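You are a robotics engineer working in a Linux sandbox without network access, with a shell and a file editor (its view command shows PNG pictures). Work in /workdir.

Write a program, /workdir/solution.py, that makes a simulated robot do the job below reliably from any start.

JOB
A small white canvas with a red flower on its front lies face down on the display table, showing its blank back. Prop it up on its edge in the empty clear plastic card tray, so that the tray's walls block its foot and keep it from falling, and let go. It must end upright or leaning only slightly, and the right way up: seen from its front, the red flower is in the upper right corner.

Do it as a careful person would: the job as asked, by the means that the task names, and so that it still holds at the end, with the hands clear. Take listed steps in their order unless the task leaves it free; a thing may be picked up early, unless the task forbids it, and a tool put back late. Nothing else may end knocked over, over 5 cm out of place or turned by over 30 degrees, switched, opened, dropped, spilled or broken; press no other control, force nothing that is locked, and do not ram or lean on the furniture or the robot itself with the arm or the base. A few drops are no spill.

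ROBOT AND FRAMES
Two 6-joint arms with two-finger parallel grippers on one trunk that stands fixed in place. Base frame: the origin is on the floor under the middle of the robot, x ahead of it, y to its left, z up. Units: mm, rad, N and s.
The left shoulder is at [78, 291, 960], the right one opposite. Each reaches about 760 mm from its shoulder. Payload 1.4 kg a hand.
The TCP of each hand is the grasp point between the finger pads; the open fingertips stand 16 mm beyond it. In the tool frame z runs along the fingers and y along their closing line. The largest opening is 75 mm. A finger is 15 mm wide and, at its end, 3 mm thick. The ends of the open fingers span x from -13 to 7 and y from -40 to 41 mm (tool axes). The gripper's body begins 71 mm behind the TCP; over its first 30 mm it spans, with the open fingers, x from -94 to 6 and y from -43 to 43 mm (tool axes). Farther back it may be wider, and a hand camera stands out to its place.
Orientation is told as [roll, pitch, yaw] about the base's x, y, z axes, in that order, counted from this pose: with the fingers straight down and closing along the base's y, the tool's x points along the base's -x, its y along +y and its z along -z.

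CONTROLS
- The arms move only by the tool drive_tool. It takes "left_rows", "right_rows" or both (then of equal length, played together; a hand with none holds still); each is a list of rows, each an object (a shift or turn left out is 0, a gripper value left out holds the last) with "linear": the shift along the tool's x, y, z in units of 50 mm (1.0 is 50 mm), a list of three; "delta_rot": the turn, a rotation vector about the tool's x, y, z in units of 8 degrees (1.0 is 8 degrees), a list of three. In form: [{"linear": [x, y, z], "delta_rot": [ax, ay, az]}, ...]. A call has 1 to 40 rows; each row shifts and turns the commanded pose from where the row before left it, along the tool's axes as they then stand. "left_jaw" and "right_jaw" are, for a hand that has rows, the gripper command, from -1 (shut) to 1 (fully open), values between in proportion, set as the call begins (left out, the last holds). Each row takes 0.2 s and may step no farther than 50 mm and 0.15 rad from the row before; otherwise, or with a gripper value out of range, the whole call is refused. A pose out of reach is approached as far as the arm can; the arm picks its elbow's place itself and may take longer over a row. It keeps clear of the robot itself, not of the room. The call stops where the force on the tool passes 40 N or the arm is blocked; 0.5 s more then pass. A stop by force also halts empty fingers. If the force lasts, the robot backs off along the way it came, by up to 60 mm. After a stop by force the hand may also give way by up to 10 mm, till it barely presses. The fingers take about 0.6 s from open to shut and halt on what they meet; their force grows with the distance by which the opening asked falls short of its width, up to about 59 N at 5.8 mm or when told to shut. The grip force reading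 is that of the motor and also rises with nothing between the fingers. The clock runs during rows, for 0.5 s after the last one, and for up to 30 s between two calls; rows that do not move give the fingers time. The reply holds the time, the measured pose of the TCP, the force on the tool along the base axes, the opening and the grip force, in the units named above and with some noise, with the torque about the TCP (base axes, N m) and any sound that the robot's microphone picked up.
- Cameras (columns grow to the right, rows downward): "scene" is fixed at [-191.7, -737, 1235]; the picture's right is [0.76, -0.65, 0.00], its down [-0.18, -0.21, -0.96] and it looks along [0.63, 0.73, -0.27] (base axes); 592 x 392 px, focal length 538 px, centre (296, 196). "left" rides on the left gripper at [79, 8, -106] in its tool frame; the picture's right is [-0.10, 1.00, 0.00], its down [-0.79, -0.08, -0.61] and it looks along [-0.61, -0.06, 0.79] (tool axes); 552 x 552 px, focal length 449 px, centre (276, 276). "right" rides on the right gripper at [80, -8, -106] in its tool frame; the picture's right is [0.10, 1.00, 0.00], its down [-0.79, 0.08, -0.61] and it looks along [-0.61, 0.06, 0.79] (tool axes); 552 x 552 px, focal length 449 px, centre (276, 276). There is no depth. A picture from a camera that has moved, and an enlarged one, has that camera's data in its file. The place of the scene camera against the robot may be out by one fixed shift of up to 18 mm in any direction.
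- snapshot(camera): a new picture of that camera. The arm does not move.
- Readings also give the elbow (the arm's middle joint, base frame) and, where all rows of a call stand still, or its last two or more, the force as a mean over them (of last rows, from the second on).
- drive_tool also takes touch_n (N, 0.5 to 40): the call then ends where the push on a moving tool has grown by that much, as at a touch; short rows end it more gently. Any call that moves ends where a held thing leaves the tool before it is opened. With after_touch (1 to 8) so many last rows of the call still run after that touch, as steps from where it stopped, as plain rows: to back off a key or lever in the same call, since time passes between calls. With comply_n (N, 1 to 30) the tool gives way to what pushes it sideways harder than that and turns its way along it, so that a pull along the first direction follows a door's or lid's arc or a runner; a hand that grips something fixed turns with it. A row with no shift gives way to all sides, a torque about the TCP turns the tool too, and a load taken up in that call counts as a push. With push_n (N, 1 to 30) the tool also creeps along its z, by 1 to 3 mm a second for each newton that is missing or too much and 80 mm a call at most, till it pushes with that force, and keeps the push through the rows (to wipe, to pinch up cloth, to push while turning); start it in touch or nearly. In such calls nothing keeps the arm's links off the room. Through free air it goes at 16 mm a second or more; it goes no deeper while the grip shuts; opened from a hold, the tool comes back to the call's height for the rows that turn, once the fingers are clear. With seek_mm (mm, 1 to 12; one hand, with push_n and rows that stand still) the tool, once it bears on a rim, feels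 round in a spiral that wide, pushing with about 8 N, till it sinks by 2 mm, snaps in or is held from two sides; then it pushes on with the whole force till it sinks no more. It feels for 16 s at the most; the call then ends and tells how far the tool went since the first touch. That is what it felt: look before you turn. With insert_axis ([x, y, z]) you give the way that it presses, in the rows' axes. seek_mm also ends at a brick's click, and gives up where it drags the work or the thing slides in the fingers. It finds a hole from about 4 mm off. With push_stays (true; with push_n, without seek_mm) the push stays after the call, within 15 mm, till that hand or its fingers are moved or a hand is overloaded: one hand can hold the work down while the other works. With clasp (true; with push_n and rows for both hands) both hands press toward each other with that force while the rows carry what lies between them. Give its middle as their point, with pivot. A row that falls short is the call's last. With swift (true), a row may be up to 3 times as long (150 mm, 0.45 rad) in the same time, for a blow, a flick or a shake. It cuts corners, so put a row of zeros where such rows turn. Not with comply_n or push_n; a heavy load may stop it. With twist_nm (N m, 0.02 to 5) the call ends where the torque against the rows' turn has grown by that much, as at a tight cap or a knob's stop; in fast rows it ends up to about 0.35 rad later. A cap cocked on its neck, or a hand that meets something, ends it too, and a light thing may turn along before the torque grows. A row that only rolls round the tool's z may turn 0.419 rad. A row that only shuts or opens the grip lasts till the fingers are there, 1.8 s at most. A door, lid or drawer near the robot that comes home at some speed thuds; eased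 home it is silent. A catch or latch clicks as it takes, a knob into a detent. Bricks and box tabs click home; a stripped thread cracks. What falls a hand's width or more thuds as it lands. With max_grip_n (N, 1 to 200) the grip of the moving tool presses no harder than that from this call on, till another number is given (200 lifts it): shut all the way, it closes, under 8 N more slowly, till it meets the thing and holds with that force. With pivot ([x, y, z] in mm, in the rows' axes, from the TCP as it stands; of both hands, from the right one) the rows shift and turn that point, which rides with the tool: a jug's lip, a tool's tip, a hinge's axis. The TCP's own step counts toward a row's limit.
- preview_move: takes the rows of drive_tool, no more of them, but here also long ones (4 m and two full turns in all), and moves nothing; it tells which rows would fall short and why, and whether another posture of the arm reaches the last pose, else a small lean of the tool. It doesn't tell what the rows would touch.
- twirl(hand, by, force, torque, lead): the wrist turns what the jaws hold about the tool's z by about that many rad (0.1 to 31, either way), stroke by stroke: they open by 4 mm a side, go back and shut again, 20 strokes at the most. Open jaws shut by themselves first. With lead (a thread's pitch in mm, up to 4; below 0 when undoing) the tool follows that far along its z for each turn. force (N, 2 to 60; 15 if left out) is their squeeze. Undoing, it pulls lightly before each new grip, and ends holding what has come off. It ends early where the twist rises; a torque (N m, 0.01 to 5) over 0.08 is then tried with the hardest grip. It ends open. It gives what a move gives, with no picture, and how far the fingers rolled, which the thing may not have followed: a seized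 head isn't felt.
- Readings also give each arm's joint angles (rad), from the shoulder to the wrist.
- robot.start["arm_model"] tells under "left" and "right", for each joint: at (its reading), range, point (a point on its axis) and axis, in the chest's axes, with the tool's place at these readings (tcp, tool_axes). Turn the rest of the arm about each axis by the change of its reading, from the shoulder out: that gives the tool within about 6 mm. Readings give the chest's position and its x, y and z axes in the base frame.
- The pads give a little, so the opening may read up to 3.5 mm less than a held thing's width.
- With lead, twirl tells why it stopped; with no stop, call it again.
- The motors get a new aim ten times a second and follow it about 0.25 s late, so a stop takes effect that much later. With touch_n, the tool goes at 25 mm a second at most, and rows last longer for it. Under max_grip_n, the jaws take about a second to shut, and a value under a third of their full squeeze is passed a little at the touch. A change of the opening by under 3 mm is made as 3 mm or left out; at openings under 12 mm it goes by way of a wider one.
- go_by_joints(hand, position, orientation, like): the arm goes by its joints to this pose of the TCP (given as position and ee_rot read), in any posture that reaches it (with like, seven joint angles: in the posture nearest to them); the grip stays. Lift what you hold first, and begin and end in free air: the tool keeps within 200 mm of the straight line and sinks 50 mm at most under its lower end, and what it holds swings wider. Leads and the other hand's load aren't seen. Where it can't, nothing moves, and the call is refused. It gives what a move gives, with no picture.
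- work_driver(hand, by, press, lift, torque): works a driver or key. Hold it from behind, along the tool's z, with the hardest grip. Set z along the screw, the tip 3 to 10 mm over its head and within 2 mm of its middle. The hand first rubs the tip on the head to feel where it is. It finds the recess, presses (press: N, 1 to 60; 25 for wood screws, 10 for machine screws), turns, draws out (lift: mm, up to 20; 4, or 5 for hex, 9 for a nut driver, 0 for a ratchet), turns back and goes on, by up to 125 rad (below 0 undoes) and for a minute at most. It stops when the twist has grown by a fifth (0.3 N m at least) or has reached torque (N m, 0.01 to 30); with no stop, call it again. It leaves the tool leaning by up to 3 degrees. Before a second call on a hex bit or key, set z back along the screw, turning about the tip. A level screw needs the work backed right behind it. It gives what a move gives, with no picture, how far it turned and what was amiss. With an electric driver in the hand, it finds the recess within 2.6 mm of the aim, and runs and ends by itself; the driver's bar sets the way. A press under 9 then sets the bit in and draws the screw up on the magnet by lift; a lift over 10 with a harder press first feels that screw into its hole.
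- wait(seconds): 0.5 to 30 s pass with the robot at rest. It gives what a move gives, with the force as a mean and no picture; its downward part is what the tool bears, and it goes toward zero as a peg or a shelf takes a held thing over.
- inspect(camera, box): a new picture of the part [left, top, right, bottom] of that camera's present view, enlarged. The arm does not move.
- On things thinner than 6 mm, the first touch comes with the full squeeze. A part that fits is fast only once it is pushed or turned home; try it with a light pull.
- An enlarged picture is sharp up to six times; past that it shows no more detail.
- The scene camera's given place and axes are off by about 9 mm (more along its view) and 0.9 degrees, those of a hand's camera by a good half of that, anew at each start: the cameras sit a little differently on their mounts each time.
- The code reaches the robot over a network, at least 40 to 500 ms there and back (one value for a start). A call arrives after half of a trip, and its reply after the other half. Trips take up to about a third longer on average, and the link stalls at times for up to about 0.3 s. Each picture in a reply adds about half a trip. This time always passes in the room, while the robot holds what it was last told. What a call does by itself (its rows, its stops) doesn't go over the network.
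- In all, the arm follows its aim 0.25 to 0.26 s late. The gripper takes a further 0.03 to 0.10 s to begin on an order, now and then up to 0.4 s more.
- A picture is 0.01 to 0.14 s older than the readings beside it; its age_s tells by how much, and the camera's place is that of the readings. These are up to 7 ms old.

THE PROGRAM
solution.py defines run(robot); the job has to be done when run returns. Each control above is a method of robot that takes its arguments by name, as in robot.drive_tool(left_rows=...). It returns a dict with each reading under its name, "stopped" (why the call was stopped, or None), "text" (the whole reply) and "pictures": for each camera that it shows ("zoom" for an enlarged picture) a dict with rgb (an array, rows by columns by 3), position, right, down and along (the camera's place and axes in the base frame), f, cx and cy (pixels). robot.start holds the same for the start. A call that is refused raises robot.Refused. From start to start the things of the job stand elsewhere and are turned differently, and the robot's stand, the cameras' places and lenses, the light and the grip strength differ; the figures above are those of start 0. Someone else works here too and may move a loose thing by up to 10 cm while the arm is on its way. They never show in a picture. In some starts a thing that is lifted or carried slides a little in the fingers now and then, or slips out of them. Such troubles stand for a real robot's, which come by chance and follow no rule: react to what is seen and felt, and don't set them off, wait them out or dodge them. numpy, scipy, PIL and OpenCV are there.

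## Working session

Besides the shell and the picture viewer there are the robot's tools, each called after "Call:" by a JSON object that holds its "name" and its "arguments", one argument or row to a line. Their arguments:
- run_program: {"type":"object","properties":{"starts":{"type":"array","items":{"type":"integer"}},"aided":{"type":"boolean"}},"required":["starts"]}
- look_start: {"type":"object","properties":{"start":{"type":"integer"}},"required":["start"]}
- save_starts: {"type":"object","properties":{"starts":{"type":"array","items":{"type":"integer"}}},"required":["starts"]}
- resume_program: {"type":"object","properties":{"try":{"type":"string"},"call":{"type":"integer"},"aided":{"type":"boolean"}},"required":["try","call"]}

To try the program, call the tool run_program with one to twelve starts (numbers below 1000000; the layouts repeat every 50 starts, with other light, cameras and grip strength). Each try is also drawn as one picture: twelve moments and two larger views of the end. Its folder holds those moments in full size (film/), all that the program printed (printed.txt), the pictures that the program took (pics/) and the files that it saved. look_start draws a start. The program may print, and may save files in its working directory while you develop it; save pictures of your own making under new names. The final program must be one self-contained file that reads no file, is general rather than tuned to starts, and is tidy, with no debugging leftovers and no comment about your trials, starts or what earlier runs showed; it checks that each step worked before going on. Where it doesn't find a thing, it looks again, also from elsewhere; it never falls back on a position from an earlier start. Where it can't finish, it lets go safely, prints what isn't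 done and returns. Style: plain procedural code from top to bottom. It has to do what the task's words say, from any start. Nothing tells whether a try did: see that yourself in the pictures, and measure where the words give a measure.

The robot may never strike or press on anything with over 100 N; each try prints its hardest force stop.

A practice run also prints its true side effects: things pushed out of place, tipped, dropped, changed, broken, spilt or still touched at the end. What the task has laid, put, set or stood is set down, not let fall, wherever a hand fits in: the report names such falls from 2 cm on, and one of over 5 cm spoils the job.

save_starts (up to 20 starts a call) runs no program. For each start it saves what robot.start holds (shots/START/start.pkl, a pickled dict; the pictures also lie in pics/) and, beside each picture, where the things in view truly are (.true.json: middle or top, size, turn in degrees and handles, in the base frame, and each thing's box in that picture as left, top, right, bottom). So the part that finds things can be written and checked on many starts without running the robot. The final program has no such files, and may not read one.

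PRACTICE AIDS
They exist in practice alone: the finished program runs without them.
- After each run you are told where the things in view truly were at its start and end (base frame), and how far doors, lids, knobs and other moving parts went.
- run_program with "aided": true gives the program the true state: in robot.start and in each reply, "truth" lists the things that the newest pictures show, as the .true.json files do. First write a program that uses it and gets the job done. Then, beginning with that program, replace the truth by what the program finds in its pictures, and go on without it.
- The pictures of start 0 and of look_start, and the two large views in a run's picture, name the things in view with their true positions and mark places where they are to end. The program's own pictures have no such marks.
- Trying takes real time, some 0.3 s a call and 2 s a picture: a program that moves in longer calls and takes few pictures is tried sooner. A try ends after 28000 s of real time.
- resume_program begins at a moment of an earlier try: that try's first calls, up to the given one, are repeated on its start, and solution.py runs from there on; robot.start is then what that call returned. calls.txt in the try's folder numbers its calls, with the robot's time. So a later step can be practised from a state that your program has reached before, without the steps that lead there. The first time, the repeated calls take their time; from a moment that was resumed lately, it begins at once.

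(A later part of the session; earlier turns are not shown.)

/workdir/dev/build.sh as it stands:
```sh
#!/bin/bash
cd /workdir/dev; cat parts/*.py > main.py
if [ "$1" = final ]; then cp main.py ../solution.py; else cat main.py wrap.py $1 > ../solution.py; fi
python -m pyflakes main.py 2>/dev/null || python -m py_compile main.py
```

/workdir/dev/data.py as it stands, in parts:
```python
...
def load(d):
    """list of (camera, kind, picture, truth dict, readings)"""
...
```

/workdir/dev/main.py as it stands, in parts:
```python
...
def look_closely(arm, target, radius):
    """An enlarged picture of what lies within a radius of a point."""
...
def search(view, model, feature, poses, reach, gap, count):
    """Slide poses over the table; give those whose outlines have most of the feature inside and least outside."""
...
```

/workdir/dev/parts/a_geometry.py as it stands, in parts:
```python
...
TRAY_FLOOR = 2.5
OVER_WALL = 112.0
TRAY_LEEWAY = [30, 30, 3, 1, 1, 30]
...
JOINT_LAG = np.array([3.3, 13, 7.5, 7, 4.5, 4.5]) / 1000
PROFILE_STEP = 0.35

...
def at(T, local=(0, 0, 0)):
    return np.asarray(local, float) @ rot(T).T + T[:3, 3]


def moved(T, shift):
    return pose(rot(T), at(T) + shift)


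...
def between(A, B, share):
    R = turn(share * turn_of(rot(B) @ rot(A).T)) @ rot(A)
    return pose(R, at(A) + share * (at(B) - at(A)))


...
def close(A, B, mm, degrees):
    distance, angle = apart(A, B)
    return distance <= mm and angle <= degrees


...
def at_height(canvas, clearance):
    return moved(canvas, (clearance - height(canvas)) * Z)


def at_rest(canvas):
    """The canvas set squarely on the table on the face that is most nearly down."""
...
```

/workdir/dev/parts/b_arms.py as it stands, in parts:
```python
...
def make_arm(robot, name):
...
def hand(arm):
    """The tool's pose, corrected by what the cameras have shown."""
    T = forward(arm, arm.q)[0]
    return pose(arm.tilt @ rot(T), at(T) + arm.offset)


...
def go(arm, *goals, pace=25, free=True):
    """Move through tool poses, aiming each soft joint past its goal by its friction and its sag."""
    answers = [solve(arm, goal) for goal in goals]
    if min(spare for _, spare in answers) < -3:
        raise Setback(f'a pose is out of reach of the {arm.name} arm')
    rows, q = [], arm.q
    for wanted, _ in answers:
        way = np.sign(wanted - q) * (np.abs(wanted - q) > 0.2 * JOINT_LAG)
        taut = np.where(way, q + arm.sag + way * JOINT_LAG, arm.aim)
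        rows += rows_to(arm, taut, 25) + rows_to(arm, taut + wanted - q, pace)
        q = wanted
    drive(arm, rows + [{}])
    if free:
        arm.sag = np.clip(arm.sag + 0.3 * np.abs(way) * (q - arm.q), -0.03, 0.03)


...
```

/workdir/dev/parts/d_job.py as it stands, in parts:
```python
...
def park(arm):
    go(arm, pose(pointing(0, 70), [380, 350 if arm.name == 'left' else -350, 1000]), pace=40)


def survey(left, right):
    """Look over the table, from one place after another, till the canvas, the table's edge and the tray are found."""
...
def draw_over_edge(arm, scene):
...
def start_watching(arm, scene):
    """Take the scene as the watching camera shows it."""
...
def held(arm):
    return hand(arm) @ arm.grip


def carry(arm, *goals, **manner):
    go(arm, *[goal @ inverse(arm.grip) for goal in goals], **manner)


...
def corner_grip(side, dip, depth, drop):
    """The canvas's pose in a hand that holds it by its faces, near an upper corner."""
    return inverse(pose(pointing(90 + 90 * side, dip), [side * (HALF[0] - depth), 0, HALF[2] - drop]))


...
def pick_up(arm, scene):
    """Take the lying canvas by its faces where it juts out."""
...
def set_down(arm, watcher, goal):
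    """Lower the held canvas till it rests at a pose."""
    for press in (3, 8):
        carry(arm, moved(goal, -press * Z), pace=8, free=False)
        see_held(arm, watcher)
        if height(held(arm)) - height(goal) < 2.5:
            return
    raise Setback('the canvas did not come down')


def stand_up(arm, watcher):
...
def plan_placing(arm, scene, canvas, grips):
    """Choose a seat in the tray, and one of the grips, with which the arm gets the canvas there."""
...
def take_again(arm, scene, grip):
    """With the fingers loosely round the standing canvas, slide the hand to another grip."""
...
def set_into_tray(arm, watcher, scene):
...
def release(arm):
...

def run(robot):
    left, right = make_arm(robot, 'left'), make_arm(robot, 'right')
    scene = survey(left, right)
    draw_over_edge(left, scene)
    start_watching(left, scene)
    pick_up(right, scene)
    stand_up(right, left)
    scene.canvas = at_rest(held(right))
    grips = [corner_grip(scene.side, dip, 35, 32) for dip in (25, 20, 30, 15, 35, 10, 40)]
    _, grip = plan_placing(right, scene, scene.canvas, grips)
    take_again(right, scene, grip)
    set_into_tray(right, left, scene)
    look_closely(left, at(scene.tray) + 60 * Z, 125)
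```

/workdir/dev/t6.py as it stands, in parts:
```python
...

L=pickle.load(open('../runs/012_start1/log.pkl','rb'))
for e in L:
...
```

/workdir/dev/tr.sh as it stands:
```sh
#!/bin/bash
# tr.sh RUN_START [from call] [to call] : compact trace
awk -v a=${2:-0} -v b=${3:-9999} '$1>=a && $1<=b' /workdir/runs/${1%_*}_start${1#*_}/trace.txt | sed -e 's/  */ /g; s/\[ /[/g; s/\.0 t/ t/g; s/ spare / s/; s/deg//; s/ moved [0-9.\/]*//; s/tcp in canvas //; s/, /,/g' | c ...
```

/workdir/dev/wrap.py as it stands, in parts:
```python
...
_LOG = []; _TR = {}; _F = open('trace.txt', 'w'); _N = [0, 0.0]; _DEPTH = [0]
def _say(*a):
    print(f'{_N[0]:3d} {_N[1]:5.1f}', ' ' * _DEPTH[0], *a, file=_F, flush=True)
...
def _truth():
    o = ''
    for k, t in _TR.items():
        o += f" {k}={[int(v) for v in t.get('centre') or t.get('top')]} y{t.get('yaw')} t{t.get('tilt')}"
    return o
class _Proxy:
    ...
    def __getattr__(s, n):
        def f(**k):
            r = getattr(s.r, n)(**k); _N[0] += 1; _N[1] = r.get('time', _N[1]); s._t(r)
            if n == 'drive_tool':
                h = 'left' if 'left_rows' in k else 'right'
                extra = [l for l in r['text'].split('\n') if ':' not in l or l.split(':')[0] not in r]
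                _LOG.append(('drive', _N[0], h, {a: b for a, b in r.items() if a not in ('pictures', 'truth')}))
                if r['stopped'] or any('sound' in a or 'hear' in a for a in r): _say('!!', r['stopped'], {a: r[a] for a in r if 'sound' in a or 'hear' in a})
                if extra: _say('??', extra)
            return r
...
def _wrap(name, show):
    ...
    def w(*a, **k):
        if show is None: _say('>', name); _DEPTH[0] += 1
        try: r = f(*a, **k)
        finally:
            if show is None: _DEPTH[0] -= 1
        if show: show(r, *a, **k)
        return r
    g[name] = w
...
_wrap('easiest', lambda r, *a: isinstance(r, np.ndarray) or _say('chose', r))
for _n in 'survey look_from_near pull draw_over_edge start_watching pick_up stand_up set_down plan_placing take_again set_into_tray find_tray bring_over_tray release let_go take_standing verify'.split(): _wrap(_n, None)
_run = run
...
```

```bash
cd /workdir/dev; python - <<'E'
s=open('parts/a_geometry.py').read()
s=s.replace("OVER_WALL = 112.0","OVER_WALL = 120.0").replace("PROFILE_STEP =","LOAD_SAG = np.array([0, -6, -4, -13, 0, 0]) / 1000\nPROFILE_STEP =")
open('parts/a_geometry.py','w').write(s)
s=open('parts/b_arms.py').read()
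s=s.replace("    rows, q = [], arm.q\n","    rows, q = [], arm.q\n    sag = arm.sag + (0 if arm.grip is None else LOAD_SAG)\n").replace("q + arm.sag + way * JOINT_LAG","q + sag + way * JOINT_LAG")
open('parts/b_arms.py','w').write(s)
s=open('parts/d_job.py').read()
s=s.replace("for press in (3, 8):","for press in (3, 7):")
old=s[s.index('def run('):]
new='''def let_go(arm):
    """Put a held canvas back on the table, and draw the hand back."""
    if arm.grip is not None and arm.width > 18:
        canvas = held(arm)
        clearance = 30 if close(canvas, arm.spot, 45, 180) else OVER_WALL
        path = [at_height(between(canvas, arm.spot, share), clearance) for share in np.linspace(0, 1, 5)]
        carry(arm, *path, pace=15)
        carry(arm, moved(arm.spot, -5 * Z), pace=8, free=False)
    if at(hand(arm))[0] > 470:
        release(arm)
    park(arm)


def do_job(left, right):
    scene = survey(left, right)
    draw_over_edge(left, scene)
    start_watching(left, scene)
    pick_up(right, scene)
    stand_up(right, left)
    scene.canvas = at_rest(held(right))
    grips = [corner_grip(scene.side, dip, 35, 32) for dip in (25, 20, 30, 15, 35, 10, 40)]
    _, grip = plan_placing(right, scene, scene.canvas, grips)
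    take_again(right, scene, grip)
    set_into_tray(right, left, scene)
    look_closely(left, at(scene.tray) + 60 * Z, 125)


def run(robot):
    left, right = make_arm(robot, 'left'), make_arm(robot, 'right')
    for _ in range(3):
        try:
            do_job(left, right)
            return
        except Setback as setback:
            print(f'Setback: {setback}.')
        let_go(left)
        let_go(right)
'''
s=s.replace(old,new)
open('parts/d_job.py','w').write(s)
s=open('wrap.py').read()
s=s.replace("""        try: r = f(*a, **k)
        finally:""","""        try: r = f(*a, **k)
        except Setback as e:
            if name == 'do_job': _say('SETBACK', e, [x.name for x in _tb.extract_tb(e.__traceback__) if x.name != 'w'], _truth())
            raise
        finally:""").replace("'survey look_from_near","'do_job survey look_from_near")
s=s.replace("""            if n == 'drive_tool':""","""            if n in ('snapshot', 'inspect'): _LOG.append(('pic', _N[0], k, r['pictures'], dict(_TR)))
            if n == 'drive_tool':""")
open('wrap.py','w').write(s)
E
./build.sh; cat > summ.py <<'E'
import sys,pickle,glob,re
from main import *
for d in sorted(glob.glob(f'/workdir/runs/{sys.argv[1]}_start*'),key=lambda s:int(s.split('start')[1])):
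    t=open(d+'/trace.txt').read().split('\n'); L=pickle.load(open(d+'/log.pkl','rb'))
    hs=[]; prev=None; slides=[]
    for i,l in enumerate(t):
        m=re.search(r'held h \S+ tcp in canvas \[\s*(\S+)\s+(\S+)\s+(\S+?)\s*\] dip (\S+)',l)
        if 'jaw r 0 ' in l: prev=None
        if m:
            g=np.array([float(m[1]),float(m[3]),float(m[4])]); hs.append(float(re.search(r'score (\S+)',t[i-1])[1]))
            if prev is not None and np.abs(g-prev).max()>5.5: slides.append((int(l.split()[0]),(g-prev).round().tolist()))
            prev=g
    T=[round(e[4][1],2) for e in L if e[0]=='fit' and e[2]=='T'][1::2]
    print(d.split('start')[1],'pulls',sum('> pull' in l for l in t),'over',sum('> bring_over' in l for l in t),'heldmin',min(hs or [0]),'tray',T,'slides',slides)
    for l in t:
        if 'SETBACK' in l or 'EXC' in l or '!!' in l or '??' in l: print('    ',re.sub(' +',' ',l)[:260])
E
python summ.py 021
```

```text
1 pulls 2 over 1 heldmin 1.47 tray [np.float64(1.05), np.float64(1.22), np.float64(1.09)] slides [(58, [-1.0, 9.0, -7.0])]
2 pulls 2 over 1 heldmin 1.31 tray [np.float64(1.03), np.float64(1.35), np.float64(1.47)] slides []
3 pulls 1 over 1 heldmin 1.44 tray [np.float64(1.6), np.float64(1.02), np.float64(1.24)] slides []
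25 pulls 3 over 1 heldmin 1.19 tray [np.float64(1.31), np.float64(1.52), np.float64(1.56)] slides []
```

Call:
{"name": "run_program", "arguments": {
  "starts": [4,6,7,8,9,10,16,17,33,34],
  "aided": true
}}

```text
start 4: the program ran to its end; ended at 210 s after 106 calls; force stops 0; side effects: canvas red flower is still touched; picture: runs/022_start4/film.png
truly, at the start (base frame, mm): red flower canvas middle [643.0, 31.0, 752.0], turned 180.0 degrees; right card tray top [666.0, -102.0, 742.0], turned 145.0 degrees; right acrylic card tray middle [666.0, -102.0, 785.0], turned 145.0 degrees; contact card bundle middle [661.0, -239.0, 773.0], turned -104.0 degrees; black loop flower middle [664.0, -363.0, 836.0], turned -89.0 degrees; business card stand middle [661.0, -239.0, 760.0], turned -104.0 degrees; picture sign middle [714.0, -252.0, 826.0], turned -104.0 degrees
truly, at the end (base frame, mm): red flower canvas middle [674.0, -101.0, 805.0], turned 145.0 degrees; right card tray top [669.0, -104.0, 742.0], turned 145.0 degrees; right acrylic card tray middle [669.0, -104.0, 785.0], turned 145.0 degrees; contact card bundle middle [661.0, -239.0, 773.0], turned -104.0 degrees; picture sign middle [714.0, -252.0, 826.0], turned -104.0 degrees; business card stand middle [661.0, -239.0, 760.0], turned -104.0 degrees; ribbed blue vase middle [900.0, -106.0, 863.0], turned -90.0 degrees; black loop flower middle [664.0, -363.0, 836.0], turned -89.0 degrees; black pen middle [852.0, -275.0, 745.0], turned -72.0 degrees; workshop flyer pad middle [743.0, 203.0, 887.0], turned -95.0 degrees; clipboard middle [746.0, 202.0, 889.0], turned -95.0 degrees; small clear bottle middle [684.0, -388.0, 789.0], turned -90.0 degrees; white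 dahlia bouquet middle [888.0, -86.0, 988.0], turned -90.0 degrees; gold-necked bottle middle [826.0, -386.0, 869.0], turned -90.0 degrees; mixed rose bunch middle [823.0, -366.0, 955.0], turned -90.0 degrees; wire flower middle [630.0, 466.0, 771.0], turned -102.0 degrees
truly, parts that move: clipboard clip turns from -3 (shut) to 25 (open) degrees: -1.1 at the start, -1.1 to -1.1 on the way, -1.1 at the end
Setback: the canvas did not come down.
FAILED Setback('a pose is out of reach of the left arm')

start 6: the program ran to its end; ended at 209 s after 97 calls; force stops 0; side effects: canvas red flower is still touched; picture: runs/022_start6/film.png
truly, at the start (base frame, mm): red flower canvas middle [643.0, 81.0, 752.0], turned 180.0 degrees; right card tray top [686.0, -64.0, 742.0], turned -160.0 degrees; black loop flower middle [664.0, -313.0, 836.0], turned -89.0 degrees; contact card bundle middle [661.0, -189.0, 773.0], turned -104.0 degrees; business card stand middle [661.0, -189.0, 760.0], turned -104.0 degrees; picture sign middle [714.0, -202.0, 826.0], turned -104.0 degrees; right acrylic card tray middle [686.0, -64.0, 785.0], turned -160.0 degrees
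truly, at the end (base frame, mm): red flower canvas middle [680.0, -63.0, 806.0], turned -161.0 degrees; right card tray top [680.0, -67.0, 742.0], turned -161.0 degrees; right acrylic card tray middle [680.0, -67.0, 785.0], turned -161.0 degrees; contact card bundle middle [661.0, -189.0, 773.0], turned -104.0 degrees; picture sign middle [714.0, -202.0, 826.0], turned -104.0 degrees; business card stand middle [661.0, -189.0, 760.0], turned -104.0 degrees; ribbed blue vase middle [900.0, -56.0, 863.0], turned -90.0 degrees; workshop flyer pad middle [743.0, 252.0, 887.0], turned -95.0 degrees; clipboard middle [746.0, 252.0, 889.0], turned -95.0 degrees; black loop flower middle [664.0, -313.0, 836.0], turned -89.0 degrees; clipboard clip middle [788.0, 249.0, 1015.0], turned to -1.1 degrees (shut -3.0, open 25.0); black pen middle [852.0, -225.0, 745.0], turned -72.0 degrees; small clear bottle middle [684.0, -338.0, 789.0], turned -90.0 degrees; wire easel middle [759.0, 251.0, 834.0], turned -95.0 degrees; gold-necked bottle middle [826.0, -336.0, 869.0], turned -90.0 degrees; white dahlia bouquet middle [888.0, -36.0, 988.0], turned -90.0 degrees
truly, parts that move: clipboard clip turns from -3 (shut) to 25 (open) degrees: -1.1 at the start, -1.1 to -1.1 on the way, -1.1 at the end
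Setback: the canvas did not come down.
FAILED Setback('a pose is out of reach of the left arm')

start 7: the program ran to its end; ended at 122 s after 56 calls; force stops 0; side effects: canvas red flower is still touched; picture: runs/022_start7/film.png
truly, at the start (base frame, mm): red flower canvas middle [593.0, 31.0, 752.0], turned 180.0 degrees; right card tray top [600.0, -105.0, 742.0], turned 144.0 degrees; contact card bundle middle [611.0, -239.0, 773.0], turned -104.0 degrees; right acrylic card tray middle [600.0, -105.0, 785.0], turned 144.0 degrees; picture sign middle [664.0, -252.0, 826.0], turned -104.0 degrees; business card stand middle [611.0, -239.0, 760.0], turned -104.0 degrees; workshop flyer pad middle [693.0, 202.0, 887.0], turned -95.0 degrees; clipboard middle [697.0, 202.0, 889.0], turned -95.0 degrees; small clear bottle middle [634.0, -388.0, 789.0], turned -90.0 degrees; clipboard clip middle [738.0, 199.0, 1015.0], turned to -1.1 degrees (shut -3.0, open 25.0); wire easel middle [709.0, 201.0, 834.0], turned -95.0 degrees
truly, at the end (base frame, mm): red flower canvas middle [606.0, -106.0, 930.0], turned 146.0 degrees; right card tray top [600.0, -105.0, 742.0], turned 144.0 degrees; right acrylic card tray middle [600.0, -105.0, 785.0], turned 144.0 degrees; picture sign middle [664.0, -252.0, 826.0], turned -104.0 degrees; contact card bundle middle [611.0, -239.0, 773.0], turned -104.0 degrees; business card stand middle [611.0, -239.0, 760.0], turned -104.0 degrees; white dahlia bouquet middle [838.0, -86.0, 988.0], turned -90.0 degrees; black loop flower middle [614.0, -363.0, 836.0], turned -89.0 degrees; ribbed blue vase middle [850.0, -106.0, 863.0], turned -90.0 degrees; clipboard clip middle [738.0, 199.0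, 1015.0], turned to -1.1 degrees (shut -3.0, open 25.0); workshop flyer pad middle [693.0, 202.0, 887.0], turned -95.0 degrees; clipboard middle [696.0, 202.0, 889.0], turned -95.0 degrees; wire easel middle [709.0, 201.0, 834.0], turned -95.0 degrees; small clear bottle middle [634.0, -388.0, 789.0], turned -90.0 degrees; mixed rose bunch middle [773.0, -366.0, 955.0], turned -90.0 degrees; black pen middle [802.0, -275.0, 745.0], turned -72.0 degrees
truly, parts that move: clipboard clip turns from -3 (shut) to 25 (open) degrees: -1.1 at the start, -1.1 to -1.1 on the way, -1.1 at the end
Setback: the canvas was not seen in the hand.
FAILED Setback('a pose is out of reach of the left arm')

start 8: the program ran to its end; ended at 181 s after 70 calls; force stops 0; side effects: none; picture: runs/022_start8/film.png
truly, at the start (base frame, mm): red flower canvas middle [593.0, 31.0, 752.0], turned 180.0 degrees; right card tray top [641.0, -109.0, 742.0], turned 177.0 degrees; wire flower middle [580.0, 466.0, 771.0], turned -102.0 degrees; contact card bundle middle [611.0, -239.0, 773.0], turned -104.0 degrees; black loop flower middle [614.0, -363.0, 836.0], turned -89.0 degrees; picture sign middle [664.0, -252.0, 826.0], turned -104.0 degrees; business card stand middle [611.0, -239.0, 760.0], turned -104.0 degrees; right acrylic card tray middle [641.0, -109.0, 785.0], turned 177.0 degrees; potted scarlet roses middle [635.0, 559.0, 813.0], turned -90.0 degrees; wire flower middle [630.0, 369.0, 762.0], turned -90.0 degrees
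truly, at the end (base frame, mm): red flower canvas middle [642.0, -102.0, 804.0], turned 177.0 degrees; right card tray top [639.0, -109.0, 742.0], turned 177.0 degrees; right acrylic card tray middle [639.0, -109.0, 785.0], turned 177.0 degrees; contact card bundle middle [611.0, -239.0, 773.0], turned -104.0 degrees; picture sign middle [664.0, -252.0, 826.0], turned -104.0 degrees; workshop flyer pad middle [693.0, 202.0, 887.0], turned -95.0 degrees; clipboard middle [696.0, 202.0, 889.0], turned -95.0 degrees; business card stand middle [611.0, -239.0, 760.0], turned -104.0 degrees; clipboard clip middle [738.0, 199.0, 1015.0], turned to -1.1 degrees (shut -3.0, open 25.0); black loop flower middle [614.0, -363.0, 836.0], turned -89.0 degrees; wire easel middle [709.0, 201.0, 834.0], turned -95.0 degrees; white dahlia bouquet middle [838.0, -86.0, 988.0], turned -90.0 degrees; ribbed blue vase middle [850.0, -106.0, 863.0], turned -90.0 degrees; wire flower middle [630.0, 369.0, 762.0], turned -90.0 degrees; small clear bottle middle [634.0, -388.0, 789.0], turned -90.0 degrees; black pen middle [802.0, -275.0, 745.0], turned -72.0 degrees
truly, parts that move: clipboard clip turns from -3 (shut) to 25 (open) degrees: -1.1 at the start, -1.1 to -1.1 on the way, -1.1 at the end

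start 9: the program ran to its end; ended at 159 s after 78 calls; force stops 0; side effects: canvas red flower is still touched; picture: runs/022_start9/film.png
truly, at the start (base frame, mm): red flower canvas middle [643.0, 31.0, 752.0], turned 180.0 degrees; right card tray top [674.0, -111.0, 742.0], turned 7.0 degrees; contact card bundle middle [661.0, -239.0, 773.0], turned -104.0 degrees; right acrylic card tray middle [674.0, -111.0, 785.0], turned 7.0 degrees; black loop flower middle [664.0, -363.0, 836.0], turned -89.0 degrees; business card stand middle [661.0, -239.0, 760.0], turned -104.0 degrees; picture sign middle [714.0, -252.0, 826.0], turned -104.0 degrees
truly, at the end (base frame, mm): red flower canvas middle [676.0, -117.0, 806.0], turned -174.0 degrees; right card tray top [674.0, -111.0, 742.0], turned 6.0 degrees; right acrylic card tray middle [674.0, -111.0, 785.0], turned 6.0 degrees; contact card bundle middle [661.0, -239.0, 773.0], turned -104.0 degrees; picture sign middle [714.0, -252.0, 826.0], turned -104.0 degrees; business card stand middle [661.0, -239.0, 760.0], turned -104.0 degrees; ribbed blue vase middle [900.0, -106.0, 863.0], turned -90.0 degrees; black loop flower middle [664.0, -363.0, 836.0], turned -89.0 degrees; workshop flyer pad middle [743.0, 203.0, 887.0], turned -95.0 degrees; clipboard middle [746.0, 202.0, 889.0], turned -95.0 degrees; clipboard clip middle [788.0, 199.0, 1015.0], turned to -1.1 degrees (shut -3.0, open 25.0); black pen middle [852.0, -275.0, 745.0], turned -72.0 degrees; small clear bottle middle [684.0, -388.0, 789.0], turned -90.0 degrees; wire easel middle [759.0, 201.0, 834.0], turned -95.0 degrees; gold-necked bottle middle [826.0, -386.0, 869.0], turned -90.0 degrees; white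 dahlia bouquet middle [888.0, -86.0, 988.0], turned -90.0 degrees
truly, parts that move: clipboard clip turns from -3 (shut) to 25 (open) degrees: -1.1 at the start, -1.1 to -1.1 on the way, -1.1 at the end
Setback: the canvas did not come down.
FAILED Setback('a pose is out of reach of the left arm')

start 10: the program ran to its end; ended at 131 s after 68 calls; force stops 0; side effects: none; picture: runs/022_start10/film.png
truly, at the start (base frame, mm): red flower canvas middle [592.0, -19.0, 752.0], turned 180.0 degrees; right card tray top [602.0, -156.0, 742.0], turned 162.0 degrees; right acrylic card tray middle [602.0, -156.0, 785.0], turned 162.0 degrees; contact card bundle middle [611.0, -289.0, 773.0], turned -104.0 degrees; black loop flower middle [614.0, -413.0, 836.0], turned -89.0 degrees; business card stand middle [611.0, -289.0, 760.0], turned -104.0 degrees; picture sign middle [664.0, -302.0, 826.0], turned -104.0 degrees
truly, at the end (base frame, mm): red flower canvas middle [605.0, -148.0, 804.0], turned 162.0 degrees; right card tray top [601.0, -154.0, 742.0], turned 162.0 degrees; right acrylic card tray middle [601.0, -154.0, 785.0], turned 162.0 degrees; workshop flyer pad middle [693.0, 152.0, 887.0], turned -95.0 degrees; clipboard middle [696.0, 152.0, 889.0], turned -95.0 degrees; clipboard clip middle [738.0, 149.0, 1015.0], turned to -1.1 degrees (shut -3.0, open 25.0); contact card bundle middle [611.0, -289.0, 773.0], turned -104.0 degrees; picture sign middle [664.0, -302.0, 826.0], turned -104.0 degrees; business card stand middle [611.0, -289.0, 760.0], turned -104.0 degrees; wire easel middle [709.0, 151.0, 834.0], turned -95.0 degrees; black loop flower middle [614.0, -413.0, 836.0], turned -89.0 degrees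; white dahlia bouquet middle [838.0, -136.0, 988.0], turned -90.0 degrees; ribbed blue vase middle [850.0, -156.0, 863.0], turned -90.0 degrees; small clear bottle middle [634.0, -438.0, 789.0], turned -90.0 degrees; mixed rose bunch middle [773.0, -416.0, 955.0], turned -90.0 degrees; black pen middle [802.0, -325.0, 745.0], turned -72.0 degrees
truly, parts that move: clipboard clip turns from -3 (shut) to 25 (open) degrees: -1.1 at the start, -1.1 to -1.1 on the way, -1.1 at the end

start 16: the program ran to its end; ended at 221 s after 100 calls; force stops 0; side effects: none; picture: runs/022_start16/film.png
truly, at the start (base frame, mm): red flower canvas middle [643.0, 81.0, 752.0], turned 180.0 degrees; right card tray top [679.0, -60.0, 742.0], turned -149.0 degrees; black loop flower middle [664.0, -313.0, 836.0], turned -89.0 degrees; contact card bundle middle [661.0, -189.0, 773.0], turned -104.0 degrees; business card stand middle [661.0, -189.0, 760.0], turned -104.0 degrees; picture sign middle [714.0, -202.0, 826.0], turned -104.0 degrees; right acrylic card tray middle [679.0, -60.0, 785.0], turned -149.0 degrees
truly, at the end (base frame, mm): red flower canvas middle [653.0, 94.0, 801.0], turned -177.0 degrees; right card tray top [679.0, -60.0, 742.0], turned -149.0 degrees; black loop flower middle [664.0, -313.0, 836.0], turned -89.0 degrees; wire flower middle [630.0, 516.0, 771.0], turned -102.0 degrees; workshop flyer pad middle [743.0, 252.0, 887.0], turned -95.0 degrees; wire flower middle [680.0, 419.0, 762.0], turned -90.0 degrees; small clear bottle middle [684.0, -338.0, 789.0], turned -90.0 degrees; clipboard middle [746.0, 252.0, 889.0], turned -95.0 degrees; contact card bundle middle [661.0, -189.0, 773.0], turned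 -104.0 degrees; picture sign middle [714.0, -202.0, 826.0], turned -104.0 degrees; clipboard clip middle [788.0, 249.0, 1015.0], turned to -1.1 degrees (shut -3.0, open 25.0); business card stand middle [661.0, -189.0, 760.0], turned -104.0 degrees; wire easel middle [759.0, 251.0, 834.0], turned -95.0 degrees
truly, parts that move: clipboard clip turns from -3 (shut) to 25 (open) degrees: -1.1 at the start, -1.1 to -1.1 on the way, -1.1 at the end
Setback: the tray was not where it had been seen.
Setback: the canvas and the tray were not found.
Setback: the canvas and the tray were not found.

start 17: the program ran to its end; ended at 124 s after 53 calls; force stops 0; side effects: none; picture: runs/022_start17/film.png
truly, at the start (base frame, mm): red flower canvas middle [592.0, -19.0, 752.0], turned 180.0 degrees; right card tray top [622.0, -149.0, 742.0], turned -19.0 degrees; contact card bundle middle [611.0, -289.0, 773.0], turned -104.0 degrees; picture sign middle [664.0, -302.0, 826.0], turned -104.0 degrees; workshop flyer pad middle [693.0, 152.0, 887.0], turned -95.0 degrees; clipboard middle [696.0, 152.0, 889.0], turned -95.0 degrees; business card stand middle [611.0, -289.0, 760.0], turned -104.0 degrees; right acrylic card tray middle [622.0, -149.0, 785.0], turned -19.0 degrees; clipboard clip middle [738.0, 149.0, 1015.0], turned to -1.1 degrees (shut -3.0, open 25.0); wire easel middle [709.0, 151.0, 834.0], turned -95.0 degrees; wire flower middle [630.0, 319.0, 762.0], turned -90.0 degrees; small clear bottle middle [634.0, -438.0, 789.0], turned -90.0 degrees
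truly, at the end (base frame, mm): red flower canvas middle [668.0, -37.0, 752.0], turned 180.0 degrees; right card tray top [622.0, -149.0, 742.0], turned -19.0 degrees; black loop flower middle [614.0, -413.0, 836.0], turned -89.0 degrees; contact card bundle middle [611.0, -289.0, 773.0], turned -104.0 degrees; picture sign middle [664.0, -302.0, 826.0], turned -104.0 degrees; business card stand middle [611.0, -289.0, 760.0], turned -104.0 degrees; small clear bottle middle [634.0, -438.0, 789.0], turned -90.0 degrees; workshop flyer pad middle [693.0, 152.0, 887.0], turned -95.0 degrees; clipboard middle [696.0, 152.0, 889.0], turned -95.0 degrees; mixed rose bunch middle [773.0, -416.0, 955.0], turned -90.0 degrees; right acrylic card tray middle [622.0, -149.0, 785.0], turned -19.0 degrees; wire easel middle [709.0, 151.0, 834.0], turned -95.0 degrees; gold-necked bottle middle [776.0, -436.0, 869.0], turned -90.0 degrees
truly, parts that move: clipboard clip turns from -3 (shut) to 25 (open) degrees: -1.1 at the start, -1.1 to -1.1 on the way, -1.1 at the end
Setback: the canvas's far edge is out of reach.
Setback: the canvas's far edge is out of reach.
Setback: the canvas's far edge is out of reach.

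start 33: the program ran to its end; ended at 42 s after 21 calls; force stops 0; side effects: none; picture: runs/022_start33/film.png
truly, at the start (base frame, mm): red flower canvas middle [642.0, -19.0, 752.0], turned -180.0 degrees; right card tray top [751.0, -110.0, 742.0], turned 1.0 degrees; contact card bundle middle [661.0, -289.0, 773.0], turned -104.0 degrees
truly, at the end (base frame, mm): red flower canvas middle [642.0, -19.0, 752.0], turned -180.0 degrees; right card tray top [751.0, -110.0, 742.0], turned 1.0 degrees; black loop flower middle [664.0, -413.0, 836.0], turned -89.0 degrees; wire flower middle [630.0, 416.0, 771.0], turned -102.0 degrees; contact card bundle middle [661.0, -289.0, 773.0], turned -104.0 degrees; picture sign middle [714.0, -302.0, 826.0], turned -104.0 degrees; business card stand middle [661.0, -289.0, 760.0], turned -104.0 degrees; wire flower middle [680.0, 319.0, 762.0], turned -90.0 degrees; small clear bottle middle [684.0, -438.0, 789.0], turned -90.0 degrees; potted scarlet roses middle [685.0, 509.0, 813.0], turned -90.0 degrees; workshop flyer pad middle [743.0, 152.0, 887.0], turned -95.0 degrees; clipboard middle [746.0, 152.0, 889.0], turned -95.0 degrees
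truly, parts that move: clipboard clip turns from -3 (shut) to 25 (open) degrees: -1.1 at the start, -1.1 to -1.1 on the way, -1.1 at the end
Setback: a pose is out of reach of the left arm.
Setback: a pose is out of reach of the left arm.
Setback: a pose is out of reach of the left arm.

start 34: the program ran to its end; ended at 102 s after 44 calls; force stops 0; side effects: none; picture: runs/022_start34/film.png
truly, at the start (base frame, mm): red flower canvas middle [642.0, 31.0, 752.0], turned -180.0 degrees; right card tray top [751.0, -60.0, 742.0], turned 1.0 degrees; contact card bundle middle [662.0, -239.0, 773.0], turned -104.0 degrees; business card stand middle [662.0, -239.0, 760.0], turned -104.0 degrees; picture sign middle [714.0, -252.0, 826.0], turned -104.0 degrees
truly, at the end (base frame, mm): red flower canvas middle [623.0, 30.0, 752.0], turned -175.0 degrees; right card tray top [751.0, -60.0, 742.0], turned 1.0 degrees; right acrylic card tray middle [751.0, -60.0, 785.0], turned 1.0 degrees; contact card bundle middle [662.0, -239.0, 773.0], turned -104.0 degrees; business card stand middle [662.0, -239.0, 760.0], turned -104.0 degrees; workshop flyer pad middle [743.0, 203.0, 887.0], turned -95.0 degrees; clipboard middle [746.0, 202.0, 889.0], turned -95.0 degrees; picture sign middle [714.0, -252.0, 826.0], turned -104.0 degrees; wire easel middle [759.0, 201.0, 834.0], turned -95.0 degrees; clipboard clip middle [788.0, 199.0, 1015.0], turned to -1.1 degrees (shut -3.0, open 25.0); wire flower middle [630.0, 466.0, 771.0], turned -102.0 degrees; wire flower middle [680.0, 369.0, 762.0], turned -90.0 degrees; potted scarlet roses middle [685.0, 559.0, 813.0], turned -90.0 degrees; ribbed blue vase middle [900.0, -106.0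, 863.0], turned -90.0 degrees; black loop flower middle [664.0, -363.0, 836.0], turned -89.0 degrees; green flower card middle [875.0, 439.0, 1019.0], turned -90.0 degrees
truly, parts that move: clipboard clip turns from -3 (shut) to 25 (open) degrees: -1.1 at the start, -1.1 to -1.1 on the way, -1.1 at the end
Setback: a pose is out of reach of the left arm.
Setback: a pose is out of reach of the left arm.
Setback: the canvas was not where it had been seen.
FAILED Setback('a pose is out of reach of the left arm')
```

```bash
cd /workdir/dev; sed -i 's/T=\[round(e\[4\]\[1\],2)/T=[round(float(e[4][1]),2)/' summ.py; python summ.py 022; ./tr.sh 022_9 66 | grep -v jaw | cut -c1-140; ./tr.sh 022_4 95 104| grep -v jaw | cut -c1-140
```

```text
4 pulls 2 over 3 heldmin 1.07 tray [1.03, 1.16, 1.37, 1.48, 1.5] slides [(59, [15.0, -13.0, 2.0]), (62, [-19.0, 1.0, -0.0])]
     104 201.8 SETBACK the canvas did not come down ['do_job', 'set_into_tray', 'set_down'] C=[674, -100, 805] y145.0 t2 T=[669, -104, 785] y145.0 t0
     106 209.6 EXC Setback('a pose is out of reach of the left arm') ['run', 'run', 'let_go', 'release', 'go'] 
6 pulls 3 over 2 heldmin 1.4 tray [1.17, 1.04, 0.95, 0.97] slides [(63, [5.0, -7.0, -1.0])]
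      96 204.5 SETBACK the canvas did not come down ['do_job', 'set_into_tray', 'set_down'] C=[680, -63, 806] y-161.0 t2 T=[680, -67, 785] y-161.0 t0
      97 208.9 EXC Setback('a pose is out of reach of the left arm') ['run', 'run', 'let_go', 'release', 'go'] 
7 pulls 1 over 1 heldmin 1.11 tray [1.34, 1.17, 1.32] slides []
      54 113.7 SETBACK the canvas was not seen in the hand ['do_job', 'set_into_tray', 'bring_over_tray', 'hold_at', 'see_held'] C=[607, -106, 930] y146.0 t9 T=[600, -105, 785] y144.0 t0
      56 121.7 EXC Setback('a pose is out of reach of the left arm') ['run', 'run', 'let_go', 'release', 'go'] 
8 pulls 2 over 1 heldmin 1.23 tray [1.33, 1.12, 1.13] slides [(54, [-2.0, -10.0, 1.0])]
9 pulls 2 over 1 heldmin 1.15 tray [1.15, 1.31, 1.29] slides [(56, [6.0, -8.0, -2.0]), (65, [-1.0, -6.0, -2.0])]
      77 154.7 SETBACK the canvas did not come down ['do_job', 'set_into_tray', 'set_down'] C=[676, -117, 806] y-174.0 t2 T=[674, -111, 785] y7.0 t0
      78 159.2 EXC Setback('a pose is out of reach of the left arm') ['run', 'run', 'let_go', 'release', 'go'] 
10 pulls 1 over 1 heldmin 1.28 tray [1.3, 1.47, 1.53] slides [(50, [6.0, -5.0, 1.0]), (52, [-6.0, 0.0, -0.0]), (63, [-6.0, 0.0, -1.0])]
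16 pulls 2 over 1 heldmin 1.49 tray [1.42, 1.06, 0.88, 0.73, 0.6] slides []
      62 132.8 SETBACK the tray was not where it had been seen ['do_job', 'set_into_tray', 'bring_over_tray'] C=[668, -68, 921] y-150.0 t0 T=[679, -60, 785] y-149.0 t0
      83 187.5 SETBACK the canvas and the tray were not found ['do_job', 'survey'] C=[653, 94, 801] y-177.0 t0 T=[679, -60, 742] y-149.0 tNone
      98 218.7 SETBACK the canvas and the tray were not found ['do_job', 'survey'] C=[653, 94, 801] y-177.0 t0 T=[679, -60, 742] y-149.0 tNone
17 pulls 4 over 0 heldmin 0 tray [1.17, 1.16, 1.17] slides []
      21 46.1 SETBACK the canvas's far edge is out of reach ['do_job', 'draw_over_edge', 'pull'] C=[668, -37, 752] y180.0 t90 T=[622, -149, 785] y-19.0 t0
      34 77.1 SETBACK the canvas's far edge is out of reach ['do_job', 'draw_over_edge', 'pull'] C=[668, -37, 752] y180.0 t90 T=[622, -149, 785] y-19.0 t0
      47 108.9 SETBACK the canvas's far edge is out of reach ['do_job', 'draw_over_edge', 'pull'] C=[668, -37, 752] y180.0 t90 T=[622, -149, 785] y-19.0 t0
33 pulls 0 over 0 heldmin 0 tray [0.74, 0.37, 0.72] slides []
      5 12.2 SETBACK a pose is out of reach of the left arm ['do_job', 'survey', 'go'] C=[642, -19, 752] y-180.0 t90 T=[751, -110, 742] y1.0 tNone
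      12 25.5 SETBACK a pose is out of reach of the left arm ['do_job', 'survey', 'go'] C=[642, -19, 752] y-180.0 t90 T=[751, -110, 742] y1.0 tNone
      19 38.9 SETBACK a pose is out of reach of the left arm ['do_job', 'survey', 'go'] C=[642, -19, 752] y-180.0 t90 T=[751, -110, 742] y1.0 tNone
34 pulls 2 over 0 heldmin 0 tray [0.78, 0.87, 0.92, 0.59] slides []
      5 11.3 SETBACK a pose is out of reach of the left arm ['do_job', 'survey', 'go'] C=[642, 31, 752] y-180.0 t90 T=[751, -60, 742] y1.0 tNone
      12 24.7 SETBACK a pose is out of reach of the left arm ['do_job', 'survey', 'go'] C=[642, 31, 752] y-180.0 t90 T=[751, -60, 742] y1.0 tNone
      43 98.8 SETBACK the canvas was not where it had been seen ['do_job', 'pick_up'] C=[623, 30, 752] y-175.0 t90 T=[751, -60, 785] y1.0 t0
      44 102.4 EXC Setback('a pose is out of reach of the left arm') ['run', 'run', 'let_go', 'release', 'go'] 
 66 137.2 go r [641.2 -126.6 896.6] err [-0.2 0.9 -0.9] 0.3 s29 w24.5 C=[668,-118,875] y-170 t13
 67 137.2 FIT C [662.4 -128.9 876.8 hx9.5 upz+ t13.2] score 1.37 | C=[668,-118,875] y-170 t13 T=[674,-111,785] y7 t0
 67 137.2 held h 64.9 [-16.3 0. 23. ] dip 24.7 corr [-3.8 -0.6 -0.4] [1.5 -13. 3.1]
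 68 140.1 go r [639.9 -126.8 901.2] err [0.5 0.4 -1.1] 0.3 s29 w24.5 C=[666,-114,877] y-173 t10
 69 140.1 FIT C [658.5 -121.9 879.8 hx5.9 upz+ t9.8] score 1.27 | C=[666,-114,877] y-173 t10 T=[674,-111,785] y7 t0
 69 140.1 held h 70.4 [-14.8 0. 23.3] dip 24.5 corr [-4.3 -0.4 -0.7] [1.1 -10.1 3.3]
 70 145.4 go r [645.5 -126.2 866.3] err [0.4 -0.9 2.2] 0.3 s27 w24.5 C=[667,-114,841] y-172 t1
 71 145.4 FIT C [658.9 -122.0 843.2 hx6.2 upz+ t0.7] score 1.33 | C=[667,-114,841] y-172 t1 T=[669,-112,785] y7 t0
 71 145.4 held h 42 [-13.5 0. 25.5] dip 24.2 corr [-3.6 -0.4 -0.4] [0.8 -6.7 3.5]
 72 148.8 go r [649.7 -125.7 840.5] err [0.4 -1.3 1.6] 0.3 s27 w24.5 C=[671,-118,814] y-172 t1
 73 148.8 FIT C [663.3 -126.6 816.2 hx7.0 upz+ t0.6] score 1.38 | C=[671,-118,814] y-172 t1 T=[669,-112,785] y7 t0
 73 148.8 held h 14.6 [-12.9 0. 25.9] dip 24.7 corr [-4. -0.5 0.8] [0.9 -7.8 3.3]
 73 148.8 > set_down
 74 151.7 go r [650.3 -125.7 826.4] err [1.8 0.7 5.1] 0.8 s27 w24.5 C=[674,-118,805] y-173 t1
 75 151.7 FIT C [666.4 -126.9 806.9 hx6.0 upz+ t0.6] score 1.36 | C=[674,-118,805] y-173 t1 T=[671,-112,785] y7 t0
 75 151.7 held h 5.3 [-13.8 0. 24.4] dip 24.5 corr [-3.9 -0.4 0.8] [1.2 -11.2 3. ]
 76 154.7 go r [649.4 -125.8 820.9] err [4.2 -0.6 10.7] 1.7 s27 w24.5 C=[676,-117,806] y-174 t2
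 77 154.7 FIT C [667.8 -125.3 807.8 hx5.2 upz+ t1.8] score 1.43 | C=[676,-117,806] y-174 t2 T=[674,-111,785] y7 t0
 77 154.7 held h 5.2 [-13.5 0. 24.1] dip 24.7 corr [-4. -0.4 0.4] [1.2 -11.4 3. ]
 77 154.7 SETBACK the canvas did not come down ['do_job','set_into_tray','set_down'] C=[676,-117,806] y-174 t2 T=[674,-111,785] y7 t0
 77 154.7 > let_go
 77 154.7 > release
 78 159.2 EXC Setback('a pose is out of reach of the left arm') ['run','run','let_go','release','go'] 
 78 159.2 end cpu 32.447980355000006 C=[676,-117,806] y-174 t2 T=[674,-111,785] y6 t0
 95 185.8 go r [633.8 -99. 896. ] err [-0.8 0.1 -0.7] 0.3 s15 w24.6 C=[665,-103,872] y145 t9
 96 185.8 FIT C [653.7 -114.5 881.9 hx-37.1 upz+ t8.5] score 1.24 | C=[665,-103,873] y145 t9 T=[666,-103,785] y145 t0
 96 185.8 held h 73.5 [-23.6 -0.1 17. ] dip 25.0 corr [-0.9 0.7 -2.4] [-8.3 -13.4 2.4]
 97 191.7 go r [636.8 -101.2 860. ] err [1.7 0.2 5.6] 0.8 s11 w24.6 C=[668,-101,840] y146 t2
 98 191.7 FIT C [655.9 -113.2 849.5 hx-35.7 upz+ t1.0] score 1.36 | C=[668,-101,840] y146 t2 T=[666,-103,785] y145 t0
 98 191.7 held h 47.7 [-21.1 -0.1 16.4] dip 25.0 corr [-0.5 0.4 -1.5] [-8.3 -13.5 2.4]
 99 195.4 go r [641.2 -104.5 831.4] err [2.8 4.1 5.6] 1.2 s10 w24.6 C=[674,-101,811] y146 t2
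100 195.4 FIT C [662.2 -114.8 819.6 hx-36.2 upz+ t0.8] score 1.27 | C=[674,-101,811] y146 t2 T=[668,-104,785] y145 t0
100 195.4 held h 18 [-23.1 -0.1 17.5] dip 25.5 corr [-0.7 0.6 -1.9] [-9. -14.5 2.4]
100 195.4 > set_down
101 198.8 go r [639.6 -103.3 818. ] err [3.1 3.2 12.7] 1.3 s11 w24.6 C=[674,-101,805] y145 t2
102 198.8 FIT C [662.6 -115.7 812.3 hx-36.5 upz+ t1.8] score 1.24 | C=[674,-101,805] y145 t2 T=[669,-104,785] y145 t0
102 198.8 held h 9.6 [-24.7 -0.2 19.1] dip 26.3 corr [-0.9 0.7 -2.1] [-9.6 -15.4 2.3]
103 201.8 go r [638.3 -102.4 815.6] err [5.1 0. 15. ] 1.6 s11 w24.6 C=[674,-100,805] y145 t2
104 201.8 FIT C [662.2 -113.7 813.1 hx-36.6 upz+ t1.4] score 1.24 | C=[674,-100,805] y145 t2 T=[669,-104,785] y145 t0
104 201.8 held h 10.8 [-21.5 -0.1 18. ] dip 26.0 corr [-0.9 0.7 -2.1] [-8.6 -14.1 2.4]
104 201.8 SETBACK the canvas did not come down ['do_job','set_into_tray','set_down'] C=[674,-100,805] y145 t2 T=[669,-104,785] y145 t0
104 201.8 > let_go
104 201.8 > release
```

```bash
cd /workdir/dev; ./tr.sh 022_7 48 54 | grep FIT | cut -c1-150; ./tr.sh 022_16 0 62 | grep "FIT T" | cut -c1-150;  ./tr.sh 022_34 25 43 | grep "FIT\|level" | cut -c1-150; python show.py 022_7 54 022_16 T56 T62 022_33 T4 022_34 T4 43 -s
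```

```text
 48 104.6 FIT T [598.3 -106.0 742.4 hx144.6 upz+ t0.7] score 1.32 | C=[606,-99,932] y145 t2 T=[600,-105,785] y144 t0
 51 109.2 FIT C [594.5 -105.2 920.9 hx-36.6 upz+ t8.3] score 1.11 | C=[598,-109,929] y144 t2 T=[600,-105,785] y144 t0
 54 113.7 FIT C [609.9 -114.6 918.6 hx-31.6 upz+ t5.7] score 0.94 | C=[607,-106,930] y146 t9 T=[600,-105,785] y144 t0
 3 4.9 FIT T [687.8 -67.1 738.5 hx-149.2 upz+ t0.0] score 1.17 | C=[643,81,752] y180 t90 T=[679,-60,785] y-149 t0
 4 4.9 FIT T [689.1 -66.8 736.7 hx-149.6 upz+ t0.3] score 1.42 | C=[643,81,752] y180 t90 T=[679,-60,785] y-149 t0
 27 66.1 FIT T [701.7 -54.5 739.8 hx-147.2 upz+ t0.9] score 0.80 | C=[620,81,752] y-177 t90 T=[679,-60,742] y-149 tNone
 28 66.1 FIT T [701.9 -55.9 739.0 hx-147.4 upz+ t0.7] score 1.06 | C=[620,81,752] y-177 t90 T=[679,-60,742] y-149 tNone
 55 125.7 FIT T [698.0 -84.2 747.1 hx-147.7 upz+ t1.0] score 0.59 | C=[668,-68,920] y-150 t0 T=[679,-60,785] y-149 t0
 56 125.7 FIT T [697.3 -83.8 749.3 hx-147.1 upz+ t2.7] score 0.88 | C=[668,-68,920] y-150 t0 T=[679,-60,785] y-149 t0
 58 129.3 FIT T [690.9 -71.6 742.7 hx51.5 upz+ t1.0] score 0.51 | C=[668,-68,921] y-150 t0 T=[679,-60,785] y-149 t0
 59 129.3 FIT T [686.3 -75.9 758.8 hx-147.7 upz+ t1.3] score 0.73 | C=[668,-68,921] y-150 t0 T=[679,-60,785] y-149 t0
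 61 132.8 FIT T [694.5 -82.4 736.0 hx39.0 upz+ t1.0] score 0.52 | C=[668,-68,921] y-150 t0 T=[679,-60,785] y-149 t0
 62 132.8 FIT T [694.5 -82.4 735.4 hx39.0 upz+ t1.1] score 0.60 | C=[668,-68,921] y-150 t0 T=[679,-60,785] y-149 t0
 29 63.2 FIT C [635.8 41.5 751.7 hx7.0 upy- t0.5] score 1.95 | C=[631,31,752] y-177 t90 T=[751,-60,785] y1 t0
 29 63.2 level [636.2 40.8 752.5 hx7.0 upy- t0.0] tilt [-0.1 -2.9 0. ] offset [0. 0. 5.6]
 37 83.8 FIT C [628.7 38.9 753.5 hx9.2 upy- t0.2] score 1.97 | C=[623,30,752] y-175 t90 T=[751,-60,785] y1 t0
 37 83.8 level [628.4 38.9 752.5 hx9.2 upy- t0.0] tilt [-0.1 -2.8 0. ] offset [0. 0. 5.]
 39 89.6 FIT C [624.3 33.4 741.7 hx8.2 upy- t3.6] score 1.67 | C=[623,30,752] y-175 t90 T=[751,-60,742] y1 tNone
 40 89.6 FIT C [624.2 32.9 741.0 hx8.2 upy- t3.5] score 2.00 | C=[623,30,752] y-175 t90 T=[751,-60,742] y1 tNone
 40 89.6 level [640.6 34.4 752.5 hx8.2 upy- t0.0] tilt [0.2 -6.2 -0. ] offset [0. 0. 9.5]
 40 89.6 FIT T [750.5 -52.3 741.0 hx7.2 upz+ t0.5] score 0.37 | C=[623,30,752] y-175 t90 T=[751,-60,742] y1 tNone
 41 89.6 FIT T [746.9 -43.4 745.2 hx7.8 upz+ t1.5] score 0.59 | C=[623,30,752] y-175 t90 T=[751,-60,742] y1 tNone
 43 98.8 FIT C [609.4 32.3 753.9 hx3.6 upy- t3.1] score 1.62 | C=[623,30,752] y-175 t90 T=[751,-60,785] y1 t0
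```

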